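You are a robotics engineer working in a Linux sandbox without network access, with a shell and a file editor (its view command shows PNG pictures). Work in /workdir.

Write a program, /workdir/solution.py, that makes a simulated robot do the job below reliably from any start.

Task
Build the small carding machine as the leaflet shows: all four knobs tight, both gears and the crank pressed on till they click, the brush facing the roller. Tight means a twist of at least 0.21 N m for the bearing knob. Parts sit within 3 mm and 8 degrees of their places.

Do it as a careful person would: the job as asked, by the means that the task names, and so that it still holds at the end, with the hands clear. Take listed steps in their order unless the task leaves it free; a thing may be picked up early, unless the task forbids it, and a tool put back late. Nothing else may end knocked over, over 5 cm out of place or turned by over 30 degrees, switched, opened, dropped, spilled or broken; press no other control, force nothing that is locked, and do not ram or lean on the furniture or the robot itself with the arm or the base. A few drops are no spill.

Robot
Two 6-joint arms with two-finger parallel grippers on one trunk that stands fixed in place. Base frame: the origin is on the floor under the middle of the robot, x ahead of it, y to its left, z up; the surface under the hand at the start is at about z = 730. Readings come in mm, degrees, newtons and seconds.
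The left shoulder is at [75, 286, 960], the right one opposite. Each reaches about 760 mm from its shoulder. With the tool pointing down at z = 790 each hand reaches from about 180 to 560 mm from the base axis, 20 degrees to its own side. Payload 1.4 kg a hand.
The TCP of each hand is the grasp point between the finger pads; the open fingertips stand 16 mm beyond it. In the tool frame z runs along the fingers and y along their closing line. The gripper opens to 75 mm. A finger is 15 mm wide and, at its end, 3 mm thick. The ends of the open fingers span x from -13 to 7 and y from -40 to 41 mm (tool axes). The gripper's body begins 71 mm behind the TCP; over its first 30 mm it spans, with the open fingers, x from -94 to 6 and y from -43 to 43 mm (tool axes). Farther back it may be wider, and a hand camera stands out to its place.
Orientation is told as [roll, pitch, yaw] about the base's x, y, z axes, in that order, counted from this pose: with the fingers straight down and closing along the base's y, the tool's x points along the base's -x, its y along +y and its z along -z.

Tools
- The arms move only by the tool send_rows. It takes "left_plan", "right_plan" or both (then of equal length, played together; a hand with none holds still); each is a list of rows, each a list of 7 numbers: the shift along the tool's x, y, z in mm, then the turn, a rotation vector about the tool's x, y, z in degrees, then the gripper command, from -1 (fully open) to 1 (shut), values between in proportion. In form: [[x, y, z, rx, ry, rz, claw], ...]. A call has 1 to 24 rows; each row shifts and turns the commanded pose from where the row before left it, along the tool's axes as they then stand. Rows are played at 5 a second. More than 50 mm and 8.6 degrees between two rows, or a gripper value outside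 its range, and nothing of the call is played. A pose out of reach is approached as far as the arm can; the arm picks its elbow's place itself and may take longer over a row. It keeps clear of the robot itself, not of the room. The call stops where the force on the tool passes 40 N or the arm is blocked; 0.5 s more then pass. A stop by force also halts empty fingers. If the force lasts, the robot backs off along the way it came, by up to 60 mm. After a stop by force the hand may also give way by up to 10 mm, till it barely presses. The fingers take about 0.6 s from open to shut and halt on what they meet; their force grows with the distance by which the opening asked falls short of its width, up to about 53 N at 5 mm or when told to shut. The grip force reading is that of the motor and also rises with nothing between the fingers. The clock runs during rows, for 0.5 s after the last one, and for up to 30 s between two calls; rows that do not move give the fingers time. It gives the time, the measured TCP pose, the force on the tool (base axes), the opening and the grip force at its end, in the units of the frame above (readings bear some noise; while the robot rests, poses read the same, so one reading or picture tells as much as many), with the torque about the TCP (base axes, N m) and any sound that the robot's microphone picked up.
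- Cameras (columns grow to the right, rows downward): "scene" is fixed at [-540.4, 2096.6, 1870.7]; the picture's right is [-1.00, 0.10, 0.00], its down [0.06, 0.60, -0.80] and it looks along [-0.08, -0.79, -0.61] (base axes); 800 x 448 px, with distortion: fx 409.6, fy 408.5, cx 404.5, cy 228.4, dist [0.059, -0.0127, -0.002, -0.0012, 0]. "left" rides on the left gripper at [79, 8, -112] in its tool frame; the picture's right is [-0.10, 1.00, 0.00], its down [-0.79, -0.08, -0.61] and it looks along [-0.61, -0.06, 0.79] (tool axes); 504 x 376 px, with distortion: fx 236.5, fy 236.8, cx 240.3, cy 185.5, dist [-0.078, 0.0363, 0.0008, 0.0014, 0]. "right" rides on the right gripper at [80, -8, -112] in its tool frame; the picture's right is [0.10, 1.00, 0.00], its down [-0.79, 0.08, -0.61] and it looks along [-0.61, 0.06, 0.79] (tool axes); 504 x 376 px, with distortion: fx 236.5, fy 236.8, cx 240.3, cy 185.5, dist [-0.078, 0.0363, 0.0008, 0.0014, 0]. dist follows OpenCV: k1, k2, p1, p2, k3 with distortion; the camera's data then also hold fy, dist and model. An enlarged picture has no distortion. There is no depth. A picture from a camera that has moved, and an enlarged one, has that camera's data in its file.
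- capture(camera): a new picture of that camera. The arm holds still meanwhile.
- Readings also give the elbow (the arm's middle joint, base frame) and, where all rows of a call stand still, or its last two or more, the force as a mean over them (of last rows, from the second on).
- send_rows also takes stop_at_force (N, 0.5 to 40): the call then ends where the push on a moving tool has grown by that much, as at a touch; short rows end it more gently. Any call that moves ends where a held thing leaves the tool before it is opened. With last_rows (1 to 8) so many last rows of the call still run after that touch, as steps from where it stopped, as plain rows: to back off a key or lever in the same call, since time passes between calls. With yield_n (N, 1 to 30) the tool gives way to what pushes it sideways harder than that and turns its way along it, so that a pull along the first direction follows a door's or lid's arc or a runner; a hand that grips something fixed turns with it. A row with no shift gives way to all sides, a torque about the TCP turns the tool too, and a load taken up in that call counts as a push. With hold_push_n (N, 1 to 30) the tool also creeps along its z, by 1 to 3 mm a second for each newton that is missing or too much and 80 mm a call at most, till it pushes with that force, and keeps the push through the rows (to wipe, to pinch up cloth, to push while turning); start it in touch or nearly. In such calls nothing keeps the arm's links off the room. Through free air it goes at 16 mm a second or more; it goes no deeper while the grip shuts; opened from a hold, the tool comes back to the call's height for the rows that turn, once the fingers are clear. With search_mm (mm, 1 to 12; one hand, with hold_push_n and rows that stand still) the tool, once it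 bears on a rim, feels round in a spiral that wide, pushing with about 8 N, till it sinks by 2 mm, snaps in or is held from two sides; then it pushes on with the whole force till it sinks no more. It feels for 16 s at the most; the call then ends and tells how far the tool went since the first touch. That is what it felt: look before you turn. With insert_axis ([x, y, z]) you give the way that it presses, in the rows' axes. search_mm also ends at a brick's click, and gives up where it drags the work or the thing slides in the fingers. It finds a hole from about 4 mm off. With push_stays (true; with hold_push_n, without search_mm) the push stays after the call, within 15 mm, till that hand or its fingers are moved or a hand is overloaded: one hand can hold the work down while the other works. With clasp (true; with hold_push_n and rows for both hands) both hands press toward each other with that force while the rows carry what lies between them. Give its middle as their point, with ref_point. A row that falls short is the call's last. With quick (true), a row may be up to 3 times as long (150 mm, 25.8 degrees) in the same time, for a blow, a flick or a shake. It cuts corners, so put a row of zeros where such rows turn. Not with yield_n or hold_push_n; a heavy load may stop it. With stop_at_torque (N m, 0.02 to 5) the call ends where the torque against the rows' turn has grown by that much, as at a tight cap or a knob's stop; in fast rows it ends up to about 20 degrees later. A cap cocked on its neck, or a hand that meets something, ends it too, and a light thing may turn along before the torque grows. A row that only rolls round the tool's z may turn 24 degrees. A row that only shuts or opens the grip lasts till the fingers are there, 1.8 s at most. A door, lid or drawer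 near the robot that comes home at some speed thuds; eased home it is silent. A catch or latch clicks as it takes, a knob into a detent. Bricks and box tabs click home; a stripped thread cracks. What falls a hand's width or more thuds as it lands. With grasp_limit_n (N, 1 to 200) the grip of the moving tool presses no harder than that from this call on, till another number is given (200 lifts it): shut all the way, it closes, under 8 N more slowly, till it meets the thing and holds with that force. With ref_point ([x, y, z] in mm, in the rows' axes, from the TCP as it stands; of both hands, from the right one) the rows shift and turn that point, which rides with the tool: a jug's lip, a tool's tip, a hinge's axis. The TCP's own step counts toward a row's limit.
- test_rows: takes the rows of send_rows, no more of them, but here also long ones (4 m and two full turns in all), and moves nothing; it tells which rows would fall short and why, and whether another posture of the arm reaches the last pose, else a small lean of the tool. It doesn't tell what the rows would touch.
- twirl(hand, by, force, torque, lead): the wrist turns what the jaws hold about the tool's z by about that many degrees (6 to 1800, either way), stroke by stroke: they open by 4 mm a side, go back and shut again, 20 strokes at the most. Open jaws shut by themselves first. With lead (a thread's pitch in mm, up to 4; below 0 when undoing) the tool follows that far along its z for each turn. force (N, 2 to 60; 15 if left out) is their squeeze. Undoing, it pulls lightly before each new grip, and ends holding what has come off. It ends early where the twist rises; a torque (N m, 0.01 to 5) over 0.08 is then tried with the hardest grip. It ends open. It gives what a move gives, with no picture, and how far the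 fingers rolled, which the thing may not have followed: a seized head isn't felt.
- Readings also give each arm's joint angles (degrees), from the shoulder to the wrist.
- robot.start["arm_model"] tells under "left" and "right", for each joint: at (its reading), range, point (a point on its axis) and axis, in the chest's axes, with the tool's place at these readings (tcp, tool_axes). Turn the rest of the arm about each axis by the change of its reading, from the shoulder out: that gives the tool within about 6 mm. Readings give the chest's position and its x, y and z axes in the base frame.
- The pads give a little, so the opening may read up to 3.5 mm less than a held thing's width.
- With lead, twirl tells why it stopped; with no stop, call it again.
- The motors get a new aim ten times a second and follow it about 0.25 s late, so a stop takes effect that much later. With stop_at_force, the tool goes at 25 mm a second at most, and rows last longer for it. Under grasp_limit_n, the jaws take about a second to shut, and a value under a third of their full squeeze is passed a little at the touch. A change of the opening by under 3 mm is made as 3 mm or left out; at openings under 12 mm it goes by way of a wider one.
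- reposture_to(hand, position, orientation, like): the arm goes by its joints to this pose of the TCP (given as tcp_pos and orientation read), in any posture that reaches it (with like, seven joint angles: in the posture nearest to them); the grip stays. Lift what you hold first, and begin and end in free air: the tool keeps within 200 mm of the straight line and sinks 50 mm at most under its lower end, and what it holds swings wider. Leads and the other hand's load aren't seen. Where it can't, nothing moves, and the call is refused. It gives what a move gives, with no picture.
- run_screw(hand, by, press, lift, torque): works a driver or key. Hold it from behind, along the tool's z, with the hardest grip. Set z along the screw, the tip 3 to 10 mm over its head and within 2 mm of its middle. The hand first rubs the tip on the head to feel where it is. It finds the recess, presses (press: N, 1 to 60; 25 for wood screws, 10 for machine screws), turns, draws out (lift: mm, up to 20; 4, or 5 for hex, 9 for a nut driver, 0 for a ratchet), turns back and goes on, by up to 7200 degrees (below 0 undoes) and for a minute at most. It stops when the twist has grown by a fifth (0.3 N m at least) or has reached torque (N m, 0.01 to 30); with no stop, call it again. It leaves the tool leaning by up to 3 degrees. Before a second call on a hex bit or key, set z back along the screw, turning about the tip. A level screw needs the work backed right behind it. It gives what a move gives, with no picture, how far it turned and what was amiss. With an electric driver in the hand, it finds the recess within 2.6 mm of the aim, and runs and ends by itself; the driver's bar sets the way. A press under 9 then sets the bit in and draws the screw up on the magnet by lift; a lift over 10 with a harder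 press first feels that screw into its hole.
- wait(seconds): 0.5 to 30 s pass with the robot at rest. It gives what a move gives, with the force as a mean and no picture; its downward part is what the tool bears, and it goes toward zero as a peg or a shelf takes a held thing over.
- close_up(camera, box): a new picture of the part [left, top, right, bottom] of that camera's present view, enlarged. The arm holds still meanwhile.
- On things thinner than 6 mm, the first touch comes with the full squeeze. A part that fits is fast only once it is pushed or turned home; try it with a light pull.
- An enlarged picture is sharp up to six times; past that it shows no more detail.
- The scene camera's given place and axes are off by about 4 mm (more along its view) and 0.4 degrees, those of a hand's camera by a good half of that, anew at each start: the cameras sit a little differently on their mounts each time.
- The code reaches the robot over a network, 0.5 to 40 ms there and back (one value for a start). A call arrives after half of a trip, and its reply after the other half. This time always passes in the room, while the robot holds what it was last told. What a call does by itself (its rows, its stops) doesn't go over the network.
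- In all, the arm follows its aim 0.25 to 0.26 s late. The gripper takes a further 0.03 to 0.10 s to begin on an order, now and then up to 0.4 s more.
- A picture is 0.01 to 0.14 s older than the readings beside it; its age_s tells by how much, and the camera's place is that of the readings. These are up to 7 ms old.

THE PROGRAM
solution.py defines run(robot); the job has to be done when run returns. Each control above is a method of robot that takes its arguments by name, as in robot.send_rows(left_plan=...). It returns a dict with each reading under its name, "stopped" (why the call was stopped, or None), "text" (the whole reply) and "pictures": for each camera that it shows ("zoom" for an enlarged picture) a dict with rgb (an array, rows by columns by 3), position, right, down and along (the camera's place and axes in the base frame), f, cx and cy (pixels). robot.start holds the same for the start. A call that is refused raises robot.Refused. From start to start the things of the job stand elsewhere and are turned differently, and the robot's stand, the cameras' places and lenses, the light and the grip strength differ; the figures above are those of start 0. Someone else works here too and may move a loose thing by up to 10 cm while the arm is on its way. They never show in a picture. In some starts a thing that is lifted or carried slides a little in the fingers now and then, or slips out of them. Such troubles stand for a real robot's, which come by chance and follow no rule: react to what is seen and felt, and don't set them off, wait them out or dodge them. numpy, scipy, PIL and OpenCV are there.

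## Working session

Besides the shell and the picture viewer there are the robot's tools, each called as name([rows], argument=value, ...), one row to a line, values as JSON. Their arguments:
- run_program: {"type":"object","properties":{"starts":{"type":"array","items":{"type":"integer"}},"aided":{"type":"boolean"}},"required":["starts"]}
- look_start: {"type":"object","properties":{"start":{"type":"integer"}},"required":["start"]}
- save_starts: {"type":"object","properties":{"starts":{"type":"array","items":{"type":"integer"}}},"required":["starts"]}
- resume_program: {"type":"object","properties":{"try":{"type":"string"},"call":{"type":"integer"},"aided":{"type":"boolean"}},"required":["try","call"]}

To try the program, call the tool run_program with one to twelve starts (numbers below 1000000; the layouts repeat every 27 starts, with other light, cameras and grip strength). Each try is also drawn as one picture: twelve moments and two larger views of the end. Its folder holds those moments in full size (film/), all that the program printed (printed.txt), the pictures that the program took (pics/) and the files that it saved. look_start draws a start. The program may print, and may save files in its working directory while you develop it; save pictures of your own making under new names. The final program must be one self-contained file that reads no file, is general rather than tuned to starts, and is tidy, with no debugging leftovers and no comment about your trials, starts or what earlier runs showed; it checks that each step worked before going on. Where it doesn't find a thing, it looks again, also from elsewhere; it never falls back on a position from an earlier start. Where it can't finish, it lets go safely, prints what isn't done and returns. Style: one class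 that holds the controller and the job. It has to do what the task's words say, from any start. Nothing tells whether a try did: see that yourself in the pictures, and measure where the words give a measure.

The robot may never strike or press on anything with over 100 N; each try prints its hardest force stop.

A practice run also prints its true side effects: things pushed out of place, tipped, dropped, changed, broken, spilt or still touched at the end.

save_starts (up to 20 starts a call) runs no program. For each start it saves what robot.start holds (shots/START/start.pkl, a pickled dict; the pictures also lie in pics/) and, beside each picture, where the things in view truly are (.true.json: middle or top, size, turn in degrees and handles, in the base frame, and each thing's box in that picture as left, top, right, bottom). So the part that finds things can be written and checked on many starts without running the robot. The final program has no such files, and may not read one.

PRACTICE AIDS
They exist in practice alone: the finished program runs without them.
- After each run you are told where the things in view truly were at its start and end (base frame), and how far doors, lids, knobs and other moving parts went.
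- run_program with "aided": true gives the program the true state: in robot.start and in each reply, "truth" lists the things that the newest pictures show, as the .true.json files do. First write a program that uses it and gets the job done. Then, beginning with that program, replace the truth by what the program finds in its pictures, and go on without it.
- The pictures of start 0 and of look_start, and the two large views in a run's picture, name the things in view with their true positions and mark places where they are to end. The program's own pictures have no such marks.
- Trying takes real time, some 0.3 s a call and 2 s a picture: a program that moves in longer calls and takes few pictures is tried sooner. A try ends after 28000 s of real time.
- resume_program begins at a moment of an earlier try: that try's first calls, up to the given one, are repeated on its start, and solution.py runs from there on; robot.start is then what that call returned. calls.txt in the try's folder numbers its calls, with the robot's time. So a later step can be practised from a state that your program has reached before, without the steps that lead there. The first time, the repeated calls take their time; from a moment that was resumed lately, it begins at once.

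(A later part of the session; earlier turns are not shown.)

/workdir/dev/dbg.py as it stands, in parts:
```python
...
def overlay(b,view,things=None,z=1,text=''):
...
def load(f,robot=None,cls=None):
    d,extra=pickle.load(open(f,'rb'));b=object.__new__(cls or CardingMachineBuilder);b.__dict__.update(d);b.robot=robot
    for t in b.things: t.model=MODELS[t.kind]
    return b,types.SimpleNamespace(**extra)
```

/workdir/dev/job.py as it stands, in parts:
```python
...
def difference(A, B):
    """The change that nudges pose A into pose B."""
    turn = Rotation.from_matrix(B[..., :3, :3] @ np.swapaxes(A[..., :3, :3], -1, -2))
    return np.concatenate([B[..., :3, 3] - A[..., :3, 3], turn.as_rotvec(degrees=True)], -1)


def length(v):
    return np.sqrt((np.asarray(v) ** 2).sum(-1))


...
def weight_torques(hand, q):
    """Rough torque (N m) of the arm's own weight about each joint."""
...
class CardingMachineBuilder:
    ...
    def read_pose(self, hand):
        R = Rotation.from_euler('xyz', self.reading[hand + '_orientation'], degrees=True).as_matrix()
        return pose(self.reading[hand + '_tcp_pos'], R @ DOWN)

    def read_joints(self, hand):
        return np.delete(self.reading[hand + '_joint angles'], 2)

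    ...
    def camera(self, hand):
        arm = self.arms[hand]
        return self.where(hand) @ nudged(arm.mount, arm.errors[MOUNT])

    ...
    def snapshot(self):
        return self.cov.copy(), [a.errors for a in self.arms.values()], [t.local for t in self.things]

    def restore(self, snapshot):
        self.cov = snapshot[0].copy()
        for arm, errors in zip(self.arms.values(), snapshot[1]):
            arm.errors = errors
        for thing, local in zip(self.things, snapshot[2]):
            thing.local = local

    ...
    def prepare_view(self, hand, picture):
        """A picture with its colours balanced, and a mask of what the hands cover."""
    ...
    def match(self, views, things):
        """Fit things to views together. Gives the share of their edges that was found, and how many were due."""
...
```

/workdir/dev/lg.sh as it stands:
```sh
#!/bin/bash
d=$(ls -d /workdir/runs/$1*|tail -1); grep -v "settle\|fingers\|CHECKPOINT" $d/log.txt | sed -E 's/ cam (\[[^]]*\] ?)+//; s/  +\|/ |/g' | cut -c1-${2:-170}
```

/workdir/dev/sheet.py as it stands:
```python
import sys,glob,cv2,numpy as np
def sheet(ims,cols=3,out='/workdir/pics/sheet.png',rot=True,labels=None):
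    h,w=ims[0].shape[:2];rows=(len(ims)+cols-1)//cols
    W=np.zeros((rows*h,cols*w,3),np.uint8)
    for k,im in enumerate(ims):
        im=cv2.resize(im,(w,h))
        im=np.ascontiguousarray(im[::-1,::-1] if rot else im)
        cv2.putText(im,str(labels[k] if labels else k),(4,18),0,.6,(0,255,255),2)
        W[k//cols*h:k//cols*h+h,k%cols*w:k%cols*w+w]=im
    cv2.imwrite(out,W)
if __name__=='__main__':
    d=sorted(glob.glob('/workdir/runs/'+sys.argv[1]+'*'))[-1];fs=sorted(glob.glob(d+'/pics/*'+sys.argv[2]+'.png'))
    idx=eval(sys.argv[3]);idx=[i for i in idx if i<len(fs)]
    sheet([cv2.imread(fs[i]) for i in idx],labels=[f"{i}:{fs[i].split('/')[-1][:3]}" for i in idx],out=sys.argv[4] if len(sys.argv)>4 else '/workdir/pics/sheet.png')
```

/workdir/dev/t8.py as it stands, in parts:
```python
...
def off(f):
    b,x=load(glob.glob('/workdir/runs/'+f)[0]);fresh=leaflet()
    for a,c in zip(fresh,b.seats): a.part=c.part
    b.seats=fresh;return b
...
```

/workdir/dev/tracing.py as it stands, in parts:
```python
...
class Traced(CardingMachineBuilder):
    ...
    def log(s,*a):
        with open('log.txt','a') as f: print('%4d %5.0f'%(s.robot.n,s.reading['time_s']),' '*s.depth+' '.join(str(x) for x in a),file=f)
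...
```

```bash
cd /workdir; cat dev/src/j_job.py; cat dev/tracing.py
```

```text
    # ------------------------------------------------------------ the job

    def prepare(self):
        if not self.find_bench([self.snap(hand) for hand in SIDE]):
            raise Trouble('the board is not to be seen')
        for kind in LOOSE:
            self.add_thing(kind, self.bench, np.eye(4), np.ones(6)).lost = True
        for hand in SIDE:
            self.rest(hand)
        self.survey()

    def choose(self, place):
        """The part that is in a hand or on the seat already, or else the one that is most easily brought there."""
        parts = [t for t in self.named(place.kind) if not any(t is other.part for other in self.seats)]
        if any(t.lost for t in parts):
            self.survey()
        parts = [t for t in parts if not t.lost]
        if not parts:
            raise Trouble(f'no {place.kind} is to be seen')
        for thing in parts:
            if len(parts) == 1 or isinstance(thing.parent, str) or length(self.offset(thing, place)).max() < 70:
                return thing
        ends, grips = self.end_costs(parts[0], place), GRIPS[place.kind]
        return min(parts, key=lambda t: min((grips.cost + cost + np.minimum(ends[hand], 30)).min()
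                                            for hand, cost in self.start_costs(t).items()))

    def mount(self, place):
        """Fill one seat of the leaflet, starting over after each trouble."""
        for attempt in range(TRIES):
            try:
                if attempt:
                    self.recover(attempt % 3 == 0)
                return self.fit_part(place)
            except Trouble as trouble:
                print(f'{place.name}: {trouble}')
        raise Trouble(f'the {place.name} could not be fitted')

    def fit_part(self, place):
        thing = self.choose(place)
        while not thing.checked:
            self.inspect(thing)
        clicks = self.clicks
        if not self.is_on(thing, place):
            self.fetch(thing, place)
            self.review(thing, place, self.set_on(thing, place))
            if not self.is_on(thing, place):
                thing.checked = False
                raise Trouble(f'the {place.name} does not sit right')
        if place.kind == 'knob':
            self.screw(thing, place)
        if place.axle is not None and self.clicks == clicks:
            self.press(thing, place)
        self.fasten(thing, place)

    def fasten(self, thing, place):
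        """Count a part as mounted: from now on it rides on the frame, on its seat."""
        doubt = [0.9, 0.4, 0.2, 0.1, 0.1, 0.3] if 'roller' in place.kind else [0.4, 0.4, 0.2, 0.3, 0.3, 0.3]
        self.believe(thing, self.frame, inverse(self.where(self.frame)) @ self.target(place), doubt)
        place.part = thing

    def write_off(self, hand):
        """Take a part that has left the fingers to lie below where it was last held."""
        arm = self.arms[hand]
        thing, T = arm.load, self.where(arm.load)
        arm.load, thing.lost = None, True
        below = self.heights()(thing.model, T[None], np.ones(1, int))[0]
        self.believe(thing, self.bench, inverse(self.where(self.bench)) @ below, np.ones(6))
        thing.checked = False
        self.fingers(hand, arm.width + SPARE)

    def recover(self, afresh):
        """Get the hands clear and the frame's place right after a trouble; afresh, a held part is laid down too."""
        for hand, arm in self.arms.items():
            if arm.load and not self.holds(hand, arm.width):
                self.write_off(hand)
            with contextlib.suppress(Trouble):
                self.rest(hand)
        self.find_frame()
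        for arm in self.arms.values():
            if arm.load and afresh:
                self.put_down(arm.load)

    def check(self):
        """Look the machine over. A seat whose part only rests on it, and has gone, counts as empty again."""
        self.match(self.find_frame(), self.with_riders(self.frame))
        for place in self.seats:
            thing = place.part
            if place.kind in ('chute', 'pick', 'brush') and thing.mass > 10 and thing.support < 0.4:
                place.part = None
                self.inspect(thing)
                if self.is_on(thing, place):
                    self.fasten(thing, place)

    def clear_away(self):
        """Lay down whatever is still held and take both hands back."""
        for hand, arm in self.arms.items():
            for _ in range(3):
                with contextlib.suppress(Trouble):
                    if arm.load and not self.holds(hand, arm.width):
                        self.write_off(hand)
                    if arm.load:
                        self.put_down(arm.load)
                    self.rest(hand)

    def build(self):
        """Work through the leaflet, and tell what came of it."""
        try:
            self.prepare()
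            for _ in range(2):
                for place in self.seats:
                    if place.part is None:
                        self.mount(place)
                self.check()
                if all(place.part for place in self.seats):
                    break
        except Trouble as trouble:
            print(f'Stopped: {trouble}.')
        self.clear_away()
        missing = [place.name for place in self.seats if place.part is None]
        print('Not done: ' + ', '.join(missing) if missing else 'The carding machine is built.')


def run(robot):
    CardingMachineBuilder(robot).build()

"""dev-only tracing subclass"""
from dbg import *
import traceback
def f1(v): return '['+' '.join('%.1f'%x for x in np.ravel(v))+']'
class Counter:
    def __init__(s,r): s.r=r;s.n=0;s.spent={};s.t0=time.time();s.start=r.start;s.Refused=r.Refused
    def __getattr__(s,k):
        f=getattr(s.r,k)
        def g(**kw):
            s.n+=1;t=time.time();r=f(**kw);s.spent[k]=s.spent.get(k,0)+time.time()-t
            odd={a:v for a,v in r.items() if k!='close_up' and not a.startswith(('left','right','chest','stop')) and a not in ('stopped','text','time_s','pictures','truth')}
            lines=[l for l in r.get('text','').split('\n') if l and not l.startswith(('left','right','chest','time_s'))] if k!='close_up' else []
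            if odd:
                with open('log.txt','a') as out: print('%4d       ODD'%s.n,k,odd,file=out)
            return r
        return g
class Traced(CardingMachineBuilder):
    depth=0;pics=True;npic=0
    def log(s,*a):
        with open('log.txt','a') as f: print('%4d %5.0f'%(s.robot.n,s.reading['time_s']),' '*s.depth+' '.join(str(x) for x in a),file=f)
    def absorb(s,views):
        c0={v.hand:s.camera(v.hand) for v in views};l0=[t.local for t in s.things]
        super().absorb(views)
        show=[(t,l) for t,l in zip(s.things,l0) if isinstance(t.parent,str) or t is s.focus or t is s.frame]
        s.npic+=1
        s.log('look#%d'%s.npic,''.join(v.hand[0] for v in views),'cam',*[f1(difference(c0[h],s.camera(h))[:3]) for h in c0],*['| %s %.2f/%.0f %s'%(t.kind,t.support,t.mass,f1(difference(l,t.local)) if t is not s.frame else '') for t,l in show])
        if s.pics:
            os.makedirs('o',exist_ok=True);ims=[overlay(s,v) for v in views]
            cv2.imwrite('o/%03d.jpg'%s.npic,np.hstack(ims))
    focus=None
    def knob_height(s,*a):
        r=super().knob_height(*a);s.log('height %.2f'%r);return r
    def best_stroke(s,*a):
        r=super().best_stroke(*a);s.log('stroke',r[0],r[2],f1(r[1][0,:3,2]));return r
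    def play(s,hand,aims,opening=None,**o):
        r=super().play(hand,aims,opening,**o)
        if not r: s.log('STOP',hand,(s.reading['stopped'] or '')[11:80],'F',f1(s.reading['left_ft_force']),f1(s.reading['right_ft_force']),'' if s.reading['stopped'] else [l for l in s.reading['text'].split('\n') if 'reach' in l] if not r else '','q',f1(s.read_joints(hand)))
        return r
    def settle(s,hand,goal,spots,tol,way=Z,lead=()):
        n=s.robot.n;super().settle(hand,goal,spots,tol,way,lead);s.log('settle',hand,s.robot.n-n,'miss',f1(carry(s.where(hand),spots)-carry(goal,spots)))
    def stir(s,hand,goal,way,radius,p,f):
        a=difference(goal,s.where(hand));super().stir(hand,goal,way,radius,p,f);s.log('stir',radius,f1(a),'->',f1(difference(goal,s.where(hand))))
    def plan(s,thing,starts,ends):
        r=super().plan(thing,starts,ends);s.log('plan',thing.kind,'%.1f'%r[0].cost,*['%s at%s z%s'%(h.hand,f1(h.tool[:3,3]),f1(h.tool[:3,2])) for h in r]);return r
    def fingers(s,hand,o):
        super().fingers(hand,o);s.log('fingers',hand,'%.0f'%o,'->',s.opening(hand))
    def offset(s,thing,place):
        r=super().offset(thing,place)
        if sys._getframe(1).f_code.co_name not in ("way_out","tell","screw","knob_height","review","press"): s.log('offset short',f1(r[0]),'entry',place.entry,'aside',f1(r[1]))
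        return r
    def find(s,thing,views,near=None):
        r=super().find(thing,views,near);s.log('find',thing.kind,r,'%.2f'%thing.support,f1(carry(thing.local,[thing.model.centre])+[540,-30,739]),'up',f1(thing.local[:3,2]));return r
    def truth(s,hand,thing,words,at=None,size=25):
        c=carry(s.where(thing),[thing.model.centre]);c0=c if at is None else np.array([at])
        sv=s.robot.r.close_up;got={}
        def cu(**k): got['r']=sv(**k);return got['r']
        s.robot.close_up=cu;s.snap(hand,c0+size*CUBE,20);del s.robot.close_up
        s.log('names',[t['name'] for t in got['r'].get('truth',[])])
        for t in got['r'].get('truth',[]):
            if any(w in t['name'] for w in words): s.log('TRUTH',{k:v for k,v in t.items() if k!='box'})
        s.log('BELIEF',f1(c),'frame',f1(s.where(s.frame)[:3,3]))
    def bear(s,hand,tool,face,n):
        e=s.effort(hand,-face[:3,2]*max(n),face[:3,3]);r=super().bear(hand,tool,face,n);s.log('bear',hand,max(n),'z',f1(tool[:3,2]),'effort',f1(e),'F',f1(s.reading[hand+'_ft_force']),f1(difference(tool,s.where(hand))));return r
    def fit_part(s,place):
        s.checkpoint(place.name if not hasattr(place,'tried') else place.name+' again');place.tried=1;return super().fit_part(place)
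    def checkpoint(s,name):
        s.log('real %.0f'%(time.time()-s.robot.t0),{k:round(v) for k,v in s.robot.spent.items()});s.log('CHECKPOINT',name);save(s,'cp_%s.pkl'%name.replace(' ','_'),n=s.robot.n)
def wrap(name):
    def f(s,*a,**k):
        d=[x.name if hasattr(x,'name') else x.kind if hasattr(x,'kind') else x for x in a if isinstance(x,str) or hasattr(x,'kind')]
        for x in a:
            if hasattr(x,'slot'): s.focus=x
        s.log('>',name,*d);s.depth+=1
        try:
            r=getattr(CardingMachineBuilder,name)(s,*a,**k)
            if name=='find_frame': s.log('frame at',f1(difference(FRAME_HOME,s.frame.local)))
            return r
        except Trouble as e:
            if not getattr(e,'told',0): s.log('TROUBLE',e);e.told=1;s.troubles=getattr(s,'troubles',0)+1;save(s,'cp_t%d.pkl'%s.troubles,n=s.robot.n);s.log('CHECKPOINT t%d'%s.troubles)
            raise
        finally: s.depth-=1
    setattr(Traced,name,f)
for n in 'find_frame check clear_away move_frame mount put_down inspect survey grasp hand_over engage release review screw press drag recover'.split():
    if hasattr(CardingMachineBuilder,n): wrap(n)
def begin(robot,cp=None):
    r=Counter(robot)
    if not cp: return Traced(r)
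    b,x=load(cp,r,Traced);r.n=x.n;b.depth=0
    fresh=leaflet()
    for a,c in zip(fresh,b.seats): a.part=c.part
    b.seats=fresh;b.clicks=getattr(b,'clicks',0)
    return b
```

```bash
cd /workdir; dev/lg.sh 047_start12 200 | awk '$1>=735 && $1<=960' | head -120
```

```text
 739  1028   look#152 l| frame 0.88/75 | knob 0.84/90 [0.0 -0.1 -0.0 -0.3 0.0 -0.0]
 739  1028   height -0.02
 741  1031   STOP left row 5 (left hand): the torque grew by the amount asked; the commanded F [-2.3 0.1 0.0] [-0.2 -0.2 0.2]  q [13.9 46.9 64.0 49.0 114.3 54.6]
 743  1032   look#153 l| frame 0.93/71 | knob 0.88/81 [-0.1 0.0 -0.0 -0.2 0.3 0.0]
 743  1032   height -0.02
 744  1033 > mount far right knob
 744  1033  real 957 {'close_up': 103, 'send_rows': 655}
 744  1033  offset short [-99.4] entry 13 aside [155.2]
 744  1033  offset short [-99.7] entry 13 aside [504.2]
 744  1033  offset short [-98.9] entry 13 aside [522.5]
 744  1033  > inspect knob
 747  1039   look#154 l| frame 0.00/0 | knob 0.78/84 [-0.0 0.1 0.0 -0.0 0.0 -3.2]
 749  1043   look#155 l| frame 0.00/0 | knob 0.74/89 [-0.1 0.0 0.0 0.1 0.2 -0.1]
 749  1043   find knob True 0.80 [432.6 289.1 756.1] up [0.0 -0.0 1.0]
 749  1043  offset short [-99.5] entry 13 aside [504.6]
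 749  1043  plan knob 2.1 left at[-1.3 5.0 33.1] z[0.2 -0.6 -0.8]
 749  1043  > grasp knob
 753  1050   look#156 l| frame 0.98/33 | knob 0.84/94 [0.4 0.1 -0.2 0.0 -0.8 0.1]
 755  1052   look#157 l| frame 0.91/34 | knob 0.67/90 [0.2 -0.0 -0.0 -0.3 -0.5 0.0]
 761  1057  look#158 l| frame 0.95/59 | knob 0.68/73 [0.2 -0.1 -0.4 0.0 -1.6 -0.0]
 761  1057  plan knob 1.5 left at[-1.1 4.4 32.9] z[0.2 -0.6 -0.8]
 761  1057  > engage knob far right knob
 768  1070   look#159 lr| frame 0.88/144 | knob 0.93/89 [0.0 0.1 0.4 -0.1 1.5 0.0]
 772  1072   look#160 lr| frame 0.86/163 | knob 0.91/89 [0.1 0.0 -0.1 -0.0 0.6 -0.0]
 782  1085   stir 1.5 [0.5 -0.7 0.9 -0.1 -0.1 0.1] -> [0.5 1.0 -4.8 0.4 0.5 0.2]
 785  1086   look#161 lr| frame 0.83/197 | knob 0.88/81 [-0.1 0.1 0.0 -0.1 -0.3 0.1]
 785  1086   offset short [5.9] entry 13 aside [0.4]
 786  1088  > release knob frame
 788  1090  > review knob far right knob
 790  1090   look#162 lr| frame 0.75/217 | knob 0.88/81 [0.0 0.0 0.0 0.0 0.0 0.0]
 790  1090  offset short [6.0] entry 13 aside [0.6]
 790  1090  > screw knob far right knob
 790  1090   stroke right 120 [0.0 0.8 -0.6]
 796  1100   look#163 r| frame 0.09/174 | knob 0.35/93 [0.0 0.0 0.0 0.0 0.0 0.0]
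 796  1100   TROUBLE the far right knob is not seen on its stud
 796  1100  > recover
 798  1106   > find_frame
 800  1108    look#164 l| frame 0.95/244 | knob 0.92/34 [0.0 -0.0 0.0 -0.1 0.0 0.0]
 802  1112    look#165 r| frame 0.87/345 | knob 0.95/49 [-0.0 0.1 -0.0 0.1 -0.0 -0.0]
 802  1112    frame at [0.0 -0.4 0.0 0.0 -0.1 0.1]
 802  1112  real 1030 {'close_up': 110, 'send_rows': 705}
 802  1112  offset short [-99.4] entry 13 aside [155.2]
 802  1112  offset short [6.0] entry 13 aside [0.1]
 802  1112  > inspect knob
 804  1121   look#166 r| frame 0.80/140 | knob 0.79/103 [-0.0 0.0 -0.1 0.0 0.4 0.0]
 806  1124   look#167 r| frame 0.33/132 | knob 0.10/100 [0.0 0.0 0.0 0.0 0.0 0.0]
 806  1124   find knob False 0.47 [580.1 -137.9 861.5] up [0.0 -0.0 1.0]
 808  1130   look#168 r| frame 0.68/168 | knob 0.47/198 [0.0 0.0 -0.0 -0.0 0.0 0.0]
 810  1132   look#169 r| frame 0.68/170 | knob 0.47/198 [0.0 -0.0 -0.0 0.0 0.0 -0.0]
 810  1132   find knob True 0.58 [717.8 173.3 748.5] up [-0.8 0.6 0.1]
 810  1132  > inspect knob
 812  1139   look#170 l| frame 0.93/47 | knob 0.06/120 [0.0 0.0 0.0 0.0 0.0 0.0]
 814  1143   look#171 l| frame 0.72/91 | knob 0.04/103 [0.0 0.0 0.0 0.0 0.0 0.0]
 814  1143   find knob False 0.05 [717.8 173.3 748.5] up [-0.8 0.6 0.1]
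 817  1148   look#172 l| frame 0.87/69 | knob 0.05/227 [0.0 0.0 0.0 0.0 0.0 0.0]
 819  1150   look#173 l| frame 0.86/72 | knob 0.05/227 [0.0 0.0 0.0 0.0 0.0 0.0]
 819  1150   find knob False 0.03 [717.8 173.3 748.5] up [-0.8 0.6 0.1]
 819  1150   > survey
 821  1155    look#174 l| frame 0.99/106 | knob 0.03/38 [0.0 0.0 0.0 0.0 0.0 0.0]
 823  1158    look#175 l| frame 0.89/181 | knob 0.03/38 [0.0 0.0 0.0 0.0 0.0 0.0]
 825  1161    look#176 l| frame 0.80/3 | knob 0.03/38 [0.0 0.0 0.0 0.0 0.0 0.0]
 827  1163    look#177 l| frame 0.97/25 | knob 0.03/38 [0.0 0.0 0.0 0.0 0.0 0.0]
 829  1166    look#178 r| frame 0.89/156 | knob 0.03/38 [0.0 0.0 0.0 0.0 0.0 0.0]
 831  1168    look#179 r| frame 0.71/182 | knob 0.03/38 [0.0 0.0 0.0 0.0 0.0 0.0]
 833  1171    look#180 r| frame 0.83/68 | knob 0.03/38 [0.0 0.0 0.0 0.0 0.0 0.0]
 835  1174    look#181 r| frame 1.00/73 | knob 0.03/38 [0.0 0.0 0.0 0.0 0.0 0.0]
 835  1174    find knob False 0.03 [717.8 173.3 748.5] up [-0.8 0.6 0.1]
 837  1181    look#182 l| frame 0.96/152 | knob 0.03/38 [0.0 0.0 0.0 0.0 0.0 0.0]
 839  1184    look#183 l| frame 0.71/272 | knob 0.03/38 [0.0 0.0 0.0 0.0 0.0 0.0]
 841  1187    look#184 l| frame 0.85/87 | knob 0.03/38 [0.0 0.0 0.0 0.0 0.0 0.0]
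 843  1190    look#185 l| frame 1.00/3 | knob 0.03/38 [0.0 0.0 0.0 0.0 0.0 0.0]
 845  1193    look#186 r| frame 0.98/119 | knob 0.03/38 [0.0 0.0 0.0 0.0 0.0 0.0]
 847  1195    look#187 r| frame 0.90/283 | knob 0.03/38 [0.0 0.0 0.0 0.0 0.0 0.0]
 849  1198    look#188 r| frame 0.00/0 | knob 0.03/38 [0.0 0.0 0.0 0.0 0.0 0.0]
 851  1200    look#189 r| frame 0.00/0 | knob 0.03/38 [0.0 0.0 0.0 0.0 0.0 0.0]
 851  1200    find knob False 0.20 [717.8 173.3 748.5] up [-0.8 0.6 0.1]
 853  1206    look#190 l| frame 0.95/68 | knob 0.20/100 [0.0 0.0 0.0 0.0 0.0 0.0]
 855  1211    look#191 l| frame 0.88/165 | knob 0.20/100 [0.0 0.0 0.0 0.0 0.0 0.0]
 858  1218    look#192 l| frame 0.00/0 | knob 0.20/100 [0.0 0.0 0.0 0.0 0.0 0.0]
 860  1221    look#193 l| frame 0.00/0 | knob 0.20/100 [0.0 0.0 0.0 0.0 0.0 0.0]
 862  1224    look#194 r| frame 0.96/144 | knob 0.20/100 [0.0 0.0 0.0 0.0 0.0 0.0]
 864  1226    look#195 r| frame 0.17/150 | knob 0.20/100 [0.0 0.0 0.0 0.0 0.0 0.0]
 866  1229    look#196 r| frame 0.00/0 | knob 0.20/100 [0.0 0.0 0.0 0.0 0.0 0.0]
 868  1232    look#197 r| frame 0.00/0 | knob 0.20/100 [0.0 0.0 0.0 0.0 0.0 0.0]
 868  1232    find knob False 0.12 [717.8 173.3 748.5] up [-0.8 0.6 0.1]
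 868  1232   TROUBLE the knob is not to be seen
 868  1232  > recover
 870  1247   > find_frame
 872  1250    look#198 l| frame 0.92/251 | knob 0.12/118 [0.0 0.0 0.0 0.0 0.0 0.0]
 874  1253    look#199 r| frame 0.86/352 | knob 0.12/118 [0.0 0.0 0.0 0.0 0.0 0.0]
 874  1253    frame at [0.0 -0.4 0.0 0.0 -0.1 0.1]
 874  1253  real 1126 {'close_up': 124, 'send_rows': 748}
 874  1253  > survey
 876  1261   look#200 l| frame 0.99/112 | knob 0.12/118 [0.0 0.0 0.0 0.0 0.0 0.0]
 878  1263   look#201 l| frame 0.91/179 | knob 0.12/118 [0.0 0.0 0.0 0.0 0.0 0.0]
 880  1267   look#202 l| frame 0.86/4 | knob 0.12/118 [0.0 0.0 0.0 0.0 0.0 0.0]
 882  1269   look#203 l| frame 0.97/26 | knob 0.12/118 [0.0 0.0 0.0 0.0 0.0 0.0]
 884  1271   look#204 r| frame 0.98/127 | knob 0.12/118 [0.0 0.0 0.0 0.0 0.0 0.0]
 886  1273   look#205 r| frame 0.89/293 | knob 0.12/118 [0.0 0.0 0.0 0.0 0.0 0.0]
 888  1276   look#206 r| frame 0.00/0 | knob 0.12/118 [0.0 0.0 0.0 0.0 0.0 0.0]
 890  1278   look#207 r| frame 0.00/0 | knob 0.12/118 [0.0 0.0 0.0 0.0 0.0 0.0]
 890  1278   find knob False 0.12 [717.8 173.3 748.5] up [-0.8 0.6 0.1]
 892  1284   look#208 l| frame 0.97/140 | knob 0.12/118 [0.0 0.0 0.0 0.0 0.0 0.0]
 894  1288   look#209 l| frame 0.68/282 | knob 0.12/118 [0.0 0.0 0.0 0.0 0.0 0.0]
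 896  1291   look#210 l| frame 0.85/82 | knob 0.12/118 [0.0 0.0 0.0 0.0 0.0 0.0]
 898  1293   look#211 l| frame 0.97/5 | knob 0.12/118 [0.0 0.0 0.0 0.0 0.0 0.0]
 900  1298   look#212 r| frame 0.89/161 | knob 0.12/118 [0.0 0.0 0.0 0.0 0.0 0.0]
 902  1301   look#213 r| frame 0.70/174 | knob 0.12/118 [0.0 0.0 0.0 0.0 0.0 0.0]
 904  1305   look#214 r| frame 0.82/71 | knob 0.12/118 [0.0 0.0 0.0 0.0 0.0 0.0]
 906  1307   look#215 r| frame 1.00/68 | knob 0.12/118 [0.0 0.0 0.0 0.0 0.0 0.0]
 906  1307   find knob False 0.19 [717.8 173.3 748.5] up [-0.8 0.6 0.1]
 908  1314   look#216 l| frame 0.96/70 | knob 0.19/89 [0.0 0.0 0.0 0.0 0.0 0.0]
 910  1319   look#217 l| frame 0.87/164 | knob 0.19/89 [0.0 0.0 0.0 0.0 0.0 0.0]
 913  1326   look#218 l| frame 0.00/0 | knob 0.19/89 [0.0 0.0 0.0 0.0 0.0 0.0]
 915  1329   look#219 l| frame 0.00/0 | knob 0.19/89 [0.0 0.0 0.0 0.0 0.0 0.0]
 917  1333   look#220 r| frame 0.96/70 | knob 0.19/89 [0.0 0.0 0.0 0.0 0.0 0.0]
 919  1336   look#221 r| frame 0.58/179 | knob 0.19/89 [0.0 0.0 0.0 0.0 0.0 0.0]
 921  1339   look#222 r| frame 0.98/3 | knob 0.19/89 [0.0 0.0 0.0 0.0 0.0 0.0]
 923  1342   look#223 r| frame 0.00/0 | knob 0.19/89 [0.0 0.0 0.0 0.0 0.0 0.0]
 923  1342   find knob False 0.34 [717.8 173.3 748.5] up [-0.8 0.6 0.1]
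```

```bash
cd /workdir; cat dev/see.py; python3 dev/see.py 047_start12 163 167 168 169
```

```text
import sys,glob,cv2,numpy as np
from sheet import sheet
d=sorted(glob.glob('/workdir/runs/'+sys.argv[1]+'*'))[-1];ims=[];lab=[]
for a in sys.argv[2:]:
    n,*k=a.split(':');im=cv2.imread(f'{d}/o/{int(n):03d}.jpg');c=im.shape[1]//504
    for j in ([int(x) for x in k] or range(c)): ims.append(im[:,504*j:504*j+504]);lab.append(f'{n}:{j}')
sheet(ims,min(len(ims),4 if len(ims)>6 or len(ims)==4 else 3),rot=False,labels=lab)
```

View /workdir/pics/sheet.png

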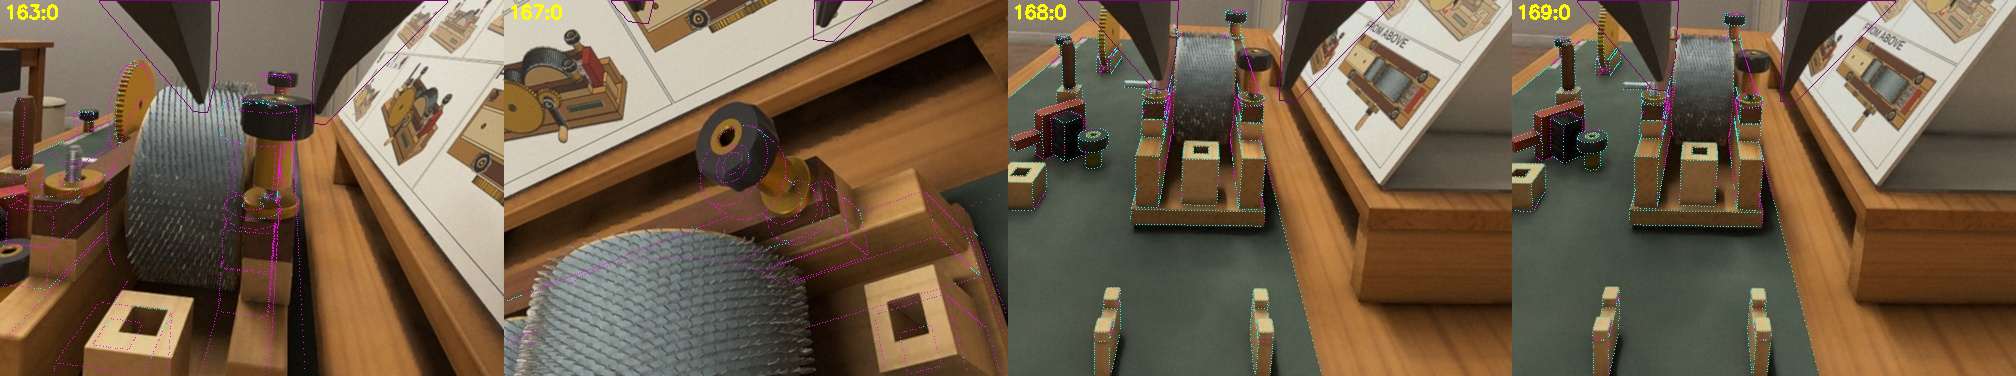

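```bash
cd /workdir; cat dev/t8.py dev/dbg.py; grep "CHECKPOINT t" runs/047_start12/log.txt; ls runs/047_start12/pics | sed -n '1,6p'; ls runs/047_start12/pics | grep -E "^(79|80)[0-9]"; sed -n '790,797p' runs/047_start12/calls.txt | cut -c1-200
```

```text
from tracing import *
import glob
def off(f):
    b,x=load(glob.glob('/workdir/runs/'+f)[0]);fresh=leaflet()
    for a,c in zip(fresh,b.seats): a.part=c.part
    b.seats=fresh;return b
if __name__=='__main__':
  b=off('044*/cp_crank.pkl')
  for k in (17,18,19):
    place=b.seats[k];thing=b.named(place.kind)[0]
    ends=b.end_costs(thing,place);st=b.start_costs(thing);g=GRIPS[place.kind]
    for h in SIDE: print(place.name,h,np.isfinite(ends[h]).sum(),ends[h].min().round(1),np.isfinite(st[h]).sum())
    for i in range(3):
        r=b.plan(thing,st,ends);print('%.1f'%r[0].cost,*['%s w%.0f at%s z%s'%(h.hand,h.width,f1(h.tool[:3,3]),f1(h.tool[:3,2])) for h in r])
import sys,pickle,time,os,types
sys.path.insert(0,'/workdir/dev')
import job
from job import *
from sheet import sheet
np.set_printoptions(precision=2,suppress=True,linewidth=170)
def overlay(b,view,things=None,z=1,text=''):
    im=cv2.resize(np.clip(view.rgb,0,255).astype(np.uint8)[...,::-1],None,fx=z,fy=z)
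    cs,_=cv2.findContours(cv2.resize(view.covered,None,fx=z,fy=z),cv2.RETR_LIST,cv2.CHAIN_APPROX_NONE);cv2.drawContours(im,cs,-1,(120,0,120),1)
    for t in things or [t for t in b.things if not t.lost]:
        l=b.outline(view,t,3/z)
        if l is None: continue
        lk,pl=b.edge_profiles(view,l,.5);hit=(lk*(np.abs(pl)<1.5)).max(1)
        for u,h in zip(l.pixel,hit):
            im[int((u[1]+.5)*z),int((u[0]+.5)*z)]=(255,255,0) if h>.25 else (255,0,255)
    im=np.ascontiguousarray(im[::-1,::-1]);cv2.putText(im,text,(4,im.shape[0]-6),0,.45,(0,255,255),1)
    return im
def save(b,f,**extra):
    r=b.robot;b.robot=None;ms=[t.model for t in b.things]
    for t in b.things: t.model=None
    d={k:v for k,v in b.__dict__.items() if not callable(v)};d['reading']={k:v for k,v in b.reading.items() if k!='pictures'}
    pickle.dump((d,extra),open(f,'wb'));b.robot=r
    for t,m in zip(b.things,ms): t.model=m
def load(f,robot=None,cls=None):
    d,extra=pickle.load(open(f,'rb'));b=object.__new__(cls or CardingMachineBuilder);b.__dict__.update(d);b.robot=robot
    for t in b.things: t.model=MODELS[t.kind]
    return b,types.SimpleNamespace(**extra)
 117   165   CHECKPOINT t1
 282   362   CHECKPOINT t2
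 302   407   CHECKPOINT t3
 493   660   CHECKPOINT t4
 796  1100   CHECKPOINT t5
 868  1232   CHECKPOINT t6
1070  1520   CHECKPOINT t7
1278  1812   CHECKPOINT t8
1462  2068   CHECKPOINT t9
1652  2338   CHECKPOINT t10
1652  2338  CHECKPOINT t11
000_left.json
000_left.png
000_right.json
000_right.png
000_scene.json
000_scene.png
792_zoom.json
792_zoom.png
796_zoom.json
796_zoom.png
800_zoom.json
800_zoom.png
802_zoom.json
802_zoom.png
806_zoom.json
806_zoom.png
808_zoom.json
808_zoom.png
790 1089.8 s close_up
791 1091.6 s send_rows
792 1092.7 s send_rows
793 1096.2 s send_rows
794 1099.3 s send_rows
795 1100.4 s send_rows
796 1100.5 s close_up
797 1102.1 s send_rows
```

```bash
cd /workdir/dev; cat > t11.py <<'E'
from t8 import *
import json
from PIL import Image
def pic(run,n):
    d=glob.glob('/workdir/runs/'+run)[0];j=json.load(open(f'{d}/pics/{n:03d}_zoom.json'));j['rgb']=np.array(Image.open(f'{d}/pics/{n:03d}_zoom.png').convert('RGB'));return j
if __name__=='__main__':
  b=off('047_start12/cp_t5.pkl')
  print(b.read_joints('right'),b.reading['right_ft_force'],b.reading['right_moment'])
  a=b.arms['right'];print(a.errors.reshape(5,6));print(np.sqrt(np.diag(b.cov))[a.slot].reshape(5,6));print(weight_torques('right',b.read_joints('right')))
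  for n in (796,):
    p=pic('047_start12',n);print({k:v for k,v in p.items() if k!='rgb'})
    v=b.prepare_view('right',p);s=b.snapshot()
    firm=[t for t in b.things if not t.lost]
    for k in (0,3,6,12):
        b.restore(s);i=np.arange(len(b.cov))[a.slot][PLAY];b.cov[i,i]+=(k*PLAY_DOUBT)**2
        c=b.camera('right');e=a.errors.copy();print(k,b.match([v],firm),difference(c,b.camera('right')),(a.errors-e)[:6]+(a.errors-e)[6:12])
E
python3 t11.py
```

```text
[ 23.   54.   51.   39.9  47.1 -55.5] [4.4, 0.6, 2.1] [0.02, 0.02, 0.0]
[[-2.25  0.23 -0.19  9.31 -2.56 -1.31]
 [-0.   -0.   -0.   -0.    0.   -0.  ]
 [ 0.   -0.04  0.05  0.05  0.08  0.  ]
 [ 1.84 -2.12 -1.93 -0.31  0.19 -0.81]
 [ 1.3  -1.72 -0.9   0.05 -0.58 -0.61]]
[[1.06 0.1  0.1  0.08 0.04 0.19]
 [0.12 0.08 0.08 0.13 0.13 0.15]
 [0.   0.01 0.02 0.07 0.18 0.27]
 [2.84 2.12 1.84 0.11 0.12 1.03]
 [0.13 0.4  0.22 0.02 0.03 0.19]]
[ 0.   12.89  5.95  0.78  0.27  0.01]
{'position': [477.2, 130.0, 928.8], 'right': [-0.6331, 0.7741, -0.0046], 'down': [0.278, 0.2329, 0.9319], 'along': [0.7224, 0.5887, -0.3626], 'f': 344.7, 'cx': 242.2, 'cy': 273.5, 'age_s': 0.022}
0 (np.float64(0.0554253200347442), np.float64(816.7405543413158)) [-0.16 -0.06 -0.21 -0.03  0.05 -0.01] [0.   0.01 0.01 0.03 0.01 0.01]
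3 (np.float64(0.057573271136836385), np.float64(810.5952394766813)) [-1.13  1.01 -0.78 -0.07  0.27  0.13] [ 0.14  0.04  0.06  0.14 -0.02  0.03]
6 (np.float64(0.06248361157475742), np.float64(820.8648203598892)) [-2.12  1.63  0.08 -0.28  0.34  0.19] [ 0.29 -0.06  0.08  0.37  0.17  0.04]
12 (np.float64(0.06252620148348428), np.float64(797.8099072203192)) [ 0.86  2.43 -7.43  0.46  0.07  1.34] [ 0.13  0.63  0.34 -0.12 -0.91 -1.32]
```

```bash
cd /workdir/dev; cat >> t11.py <<'E'
E
python3 - <<'E'
import re
s=open('/workdir/dev/t11.py').read()
s=s.replace("  for n in (796,):","  cam=(b.read_pose('right')@a.mount)[:3,3]\n  for n in [int(os.path.basename(f)[:-10]) for f in glob.glob('/workdir/runs/047_start12/pics/*_zoom.json') if length(json.load(open(f))['position']-cam)<1]:")
s=s.replace("p=pic(","print(n);p=pic(")
open('/workdir/dev/t11.py','w').write(s)
E
python3 t11.py
```

```text
[ 23.   54.   51.   39.9  47.1 -55.5] [4.4, 0.6, 2.1] [0.02, 0.02, 0.0]
[[-2.25  0.23 -0.19  9.31 -2.56 -1.31]
 [-0.   -0.   -0.   -0.    0.   -0.  ]
 [ 0.   -0.04  0.05  0.05  0.08  0.  ]
 [ 1.84 -2.12 -1.93 -0.31  0.19 -0.81]
 [ 1.3  -1.72 -0.9   0.05 -0.58 -0.61]]
[[1.06 0.1  0.1  0.08 0.04 0.19]
 [0.12 0.08 0.08 0.13 0.13 0.15]
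 [0.   0.01 0.02 0.07 0.18 0.27]
 [2.84 2.12 1.84 0.11 0.12 1.03]
 [0.13 0.4  0.22 0.02 0.03 0.19]]
[ 0.   12.89  5.95  0.78  0.27  0.01]
```

```bash
cd /workdir/runs/047_start12; ls pics/*zoom.json | wc -l; grep -c close_up calls.txt; for n in 788 790 792 796 800 802 806 808 810 812; do [ -f pics/${n}_zoom.json ] && echo $n $(python3 -c "import json;j=json.load(open('pics/${n}_zoom.json'));print(j['position'],j['along'],j['f'])"); done; ls pics/*zoom.json | sed 's/pics.//;s/_zoom.json//' | sort -n | tail -3
```

```text
489
489
792 [507.6, 103.1, 929.6] [0.502, 0.7809, -0.3717] 346.7
796 [477.2, 130.0, 928.8] [0.7224, 0.5887, -0.3626] 344.7
800 [362.0, 420.0, 930.4] [-0.0552, 0.4851, -0.8727] 519.5
802 [216.1, 476.8, 894.5] [0.8369, 0.0677, -0.5431] 467.9
806 [189.2, 518.7, 838.0] [0.8613, -0.4559, -0.2245] 439.6
808 [207.3, 509.9, 811.6] [0.8678, -0.4513, -0.2079] 387.3
1719
1720
1724
```

```bash
cd /workdir/dev; python3 - <<'E'
s=open('/workdir/dev/t11.py').read()
s=s.replace("if length(json.load(open(f))['position']-cam)<1]","if length(json.load(open(f))['position']-cam)<8]")
open('/workdir/dev/t11.py','w').write(s)
E
python3 t11.py | tail -n +13; cd ../runs/047_start12; for n in $(ls pics/*zoom.json | sed 's/pics.//;s/_zoom.json//' | sort -n | awk '$1>830 && $1<880'); do echo $n $(python3 -c "import json;j=json.load(open('pics/${n}_zoom.json'));print(j['position'],j['along'],j['f'])"); done
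```

```text
850
{'position': [573.3, -126.6, 921.9], 'right': [-0.9721, -0.0261, -0.233], 'down': [-0.233, -0.0001, 0.9725], 'along': [-0.0254, 0.9996, -0.006], 'f': 388.0, 'cx': 239.8, 'cy': 319.3, 'age_s': 0.038}
0 (np.float64(0.21371487563427877), np.float64(851.2937872170884)) [-1.07  2.58 -1.82 -0.07  0.16  0.53] [ 0.32  0.1   0.08  0.13 -0.05 -0.25]
3 (np.float64(0.5987252404996567), np.float64(840.6598027425397)) [-5.74 -2.91 -1.16 -0.56  0.6  -0.05] [-0.02 -1.18  2.44 -0.38  0.31 -0.1 ]
6 (np.float64(0.4854467767451917), np.float64(897.7047458289143)) [-3.67 -1.78 -1.09 -0.75  0.69  1.03] [ 0.09 -0.15  0.39  1.72  0.06 -1.49]
12 (np.float64(0.5913996368970025), np.float64(867.7879224994474)) [-6.94 -3.5  -1.73 -0.23  0.16 -0.06] [-0.06 -2.26  4.55 -1.99  0.14 -0.1 ]
838 [455.6, 66.4, 915.5] [0.8322, -0.5221, -0.1868] 355.4
839 [377.9, -154.3, 1021.7] [0.8434, 0.534, -0.059] 636.6
843 [440.3, 75.2, 940.1] [0.8315, -0.5222, -0.1897] 391.2
844 [378.0, -154.2, 1021.7] [0.8432, 0.5343, -0.0589] 631.9
850 [573.3, -126.6, 921.9] [-0.0254, 0.9996, -0.006] 388.0
854 [280.8, 104.8, 1078.7] [0.8965, -0.0078, -0.443] 342.9
856 [237.7, -114.5, 1055.6] [0.8424, 0.5371, -0.0439] 490.3
859 [478.2, 39.4, 1048.4] [0.6341, -0.4182, -0.6504] 564.4
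861 [449.3, -88.0, 1036.1] [0.8687, 0.3187, -0.3792] 611.4
863 [523.9, -325.9, 985.3] [0.1248, 0.9684, -0.216] 422.2
865 [524.2, -328.4, 984.9] [0.1262, 0.9691, -0.2118] 421.7
867 [580.7, 296.4, 975.6] [0.1264, 0.4854, -0.8651] 765.3
869 [467.9, 370.9, 914.9] [0.8801, -0.1153, -0.4604] 623.8
872 [413.8, 133.9, 937.9] [0.7523, 0.6256, -0.2064] 370.9
874 [413.1, 133.9, 935.7] [0.7466, 0.6334, -0.2032] 370.9
876 [168.4, 236.5, 1103.0] [0.7548, -0.0094, -0.656] 456.5
878 [301.2, 233.7, 1046.7] [0.898, -0.0019, -0.4401] 439.2
```

```bash
cd /workdir; python3 - <<'E'
import re,numpy as np
for run in ('047_start12','047_start25'):
    out={'l':[],'r':[]}
    for l in open(f'runs/{run}/log.txt'):
        m=re.search(r'look#(\d+) (\w+) cam ((?:\[[^]]*\] ?)+)',l)
        if m:
            hs=list(dict.fromkeys(m[2]));vs=re.findall(r'\[([^]]*)\]',m[3])
            for h,v in zip(hs,vs): out[h].append((int(m[1]),np.linalg.norm([float(x) for x in v.split()])))
    for h in out:
        a=np.array(out[h]);print(run,h,len(a),np.percentile(a[:,1],[50,80,95]).round(1),[(int(n),round(v,1)) for n,v in a if v>3.5][:40])
E
cd dev; python3 - <<'E'
from t8 import *
for f in ('047_start12/cp_feed_chute.pkl','047_start12/cp_large_roller.pkl','047_start12/cp_far_left_knob.pkl','047_start12/cp_last.pkl','047_start25/cp_feed_chute.pkl','047_start25/cp_last.pkl'):
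    b=off(f);print(f)
    for h in SIDE: print(h,b.arms[h].errors[OFFSET],b.arms[h].errors[FLEX],b.arms[h].errors[BASE],b.arms[h].errors[MOUNT])
E
```

```text
047_start12 l 232 [0.9 1.5 2.1] [(3, np.float64(4.4)), (355, np.float64(3.8))]
047_start12 r 238 [0.9 1.9 2.9] [(5, np.float64(6.8)), (6, np.float64(7.5)), (14, np.float64(4.9)), (35, np.float64(5.1)), (355, np.float64(5.5))]
047_start25 l 161 [0.6 1.  1.8] [(109, np.float64(13.8))]
047_start25 r 181 [0.6 1.  1.7] [(5, np.float64(5.2)), (109, np.float64(11.2))]
047_start12/cp_feed_chute.pkl
left [ 1.57 -0.46  0.46  1.59  0.37 -2.59] [ 0.    0.01 -0.   -0.11  0.03 -0.  ] [-2.07  1.77 -1.73  0.14 -1.14 -0.57] [1.5  0.42 3.72 0.24 0.06 0.05]
right [-1.62 -0.33  1.18  8.33 -1.98 -1.46] [ 0.   -0.01  0.    0.03 -0.1  -0.  ] [ 2.52 -1.63 -0.7   0.19  0.28 -0.58] [ 0.7   0.04 -3.14  0.09 -0.36 -0.01]
047_start12/cp_large_roller.pkl
left [ 1.92 -0.26  0.07  1.85  0.37 -2.52] [ 0.    0.01 -0.01 -0.07  0.45 -0.01] [-0.95  3.37 -1.4  -0.07 -0.91 -0.69] [-0.02 -0.72  6.    0.05 -0.24  0.18]
right [-2.18  0.08  0.36  9.   -2.49 -1.36] [ 0.   -0.04  0.   -0.01 -0.06  0.02] [ 1.35 -3.2  -0.04 -0.35  0.42 -0.78] [ 1.66  0.16  1.    0.17 -0.61 -0.36]
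047_start12/cp_far_left_knob.pkl
left [ 1.83 -0.05  0.03  1.81  0.31 -2.6 ] [ 0.    0.   -0.01 -0.15  0.25  0.03] [-1.53  2.2  -0.93 -0.12 -0.95 -0.66] [-0.21 -0.72  4.79 -0.04 -0.17  0.08]
right [-2.23  0.18 -0.18  9.29 -2.56 -1.3 ] [ 0.   -0.04  0.05  0.06  0.04  0.03] [ 1.92 -2.03 -1.7  -0.31  0.2  -0.8 ] [ 1.59 -1.73 -0.64  0.05 -0.59 -0.61]
047_start12/cp_last.pkl
left [ 0.64  0.05  0.15  1.76  0.27 -2.74] [ 0.   -0.   -0.04 -0.16  0.23  0.01] [-10.68   2.07   0.08  -0.1   -0.99  -0.23] [ 0.05 -0.92  4.96 -0.06 -0.21 -0.08]
right [-0.88 -0.08 -0.16  9.34 -2.44 -1.  ] [ 0.   -0.03  0.06  0.11 -0.04  0.05] [11.13 -2.   -3.37 -0.26  0.19 -0.32] [ 1.59 -2.07 -2.18  0.05 -0.51 -0.76]
047_start25/cp_feed_chute.pkl
left [ 1.07 -0.14  0.4  -3.66  2.29  0.6 ] [ 0.   -0.02 -0.   -0.19  0.12  0.01] [-1.08  0.99 -0.15 -0.09 -0.61 -0.39] [ 1.63 -1.39 -2.33 -0.24 -0.21  0.08]
right [-1.04  0.07  0.11 -0.77 -1.92  2.84] [ 0.   -0.01  0.   -0.    0.12  0.  ] [ 0.84 -1.08  0.52  0.07 -0.66 -0.38] [ 0.59 -0.52  0.82 -0.03 -0.22  0.14]
047_start25/cp_last.pkl
left [ 2.97  0.12  0.1  -3.54  2.29  0.45] [ 0.   -0.01  0.   -0.24  0.14  0.01] [11.38  1.58  1.21  0.03 -0.8  -1.07] [ 1.38 -2.01 -0.3  -0.22 -0.15 -0.19]
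right [-2.92  0.21  0.32 -0.9  -2.    2.95] [ 0.   -0.01 -0.02 -0.11  0.2   0.06] [-11.66  -1.52  -0.22   0.27  -0.68  -1.05] [-0.2  -1.07  1.09 -0.05 -0.11 -0.05]
```

```bash
cd /workdir/dev; cat > t12.py <<'E'
from t11 import *
b=off('047_start12/cp_t5.pkl');a=b.arms['right']
p=pic('047_start12',850);v=b.prepare_view('right',p);s=b.snapshot();firm=[t for t in b.things if not t.lost];ims=[]
for d in ([3,3,3,1,1,1],[6,6,6,2,2,2]):
  for rep in range(2):
    b.restore(s);i=np.arange(len(b.cov))[a.slot][MOUNT]
    c=b.camera('right')
    for _ in range(2):
        b.cov[i,i]+=np.square(d);r=b.match([v],firm)
    print(d,r,difference(c,b.camera('right')),b.frame.support)
  ims.append(overlay(b,v,z=1.5))
sheet(ims,2,rot=False)
E
python3 t12.py
```

```text
[3, 3, 3, 1, 1, 1] (np.float64(0.6538793851515396), np.float64(853.2600012888548)) [-7.21 -3.56 -1.99 -0.13  0.09 -0.12] 0.5973654646119568
[3, 3, 3, 1, 1, 1] (np.float64(0.6536845231088582), np.float64(853.9889732909861)) [-7.21 -3.59 -1.97 -0.13  0.09 -0.12] 0.5949473666239727
[6, 6, 6, 2, 2, 2] (np.float64(0.6537082147504214), np.float64(853.522632681295)) [-7.22 -3.57 -1.97 -0.13  0.09 -0.12] 0.595686412460559
[6, 6, 6, 2, 2, 2] (np.float64(0.6519172245477484), np.float64(852.6183615911067)) [-7.19 -3.61 -1.94 -0.14  0.1  -0.12] 0.5909936002184576
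```

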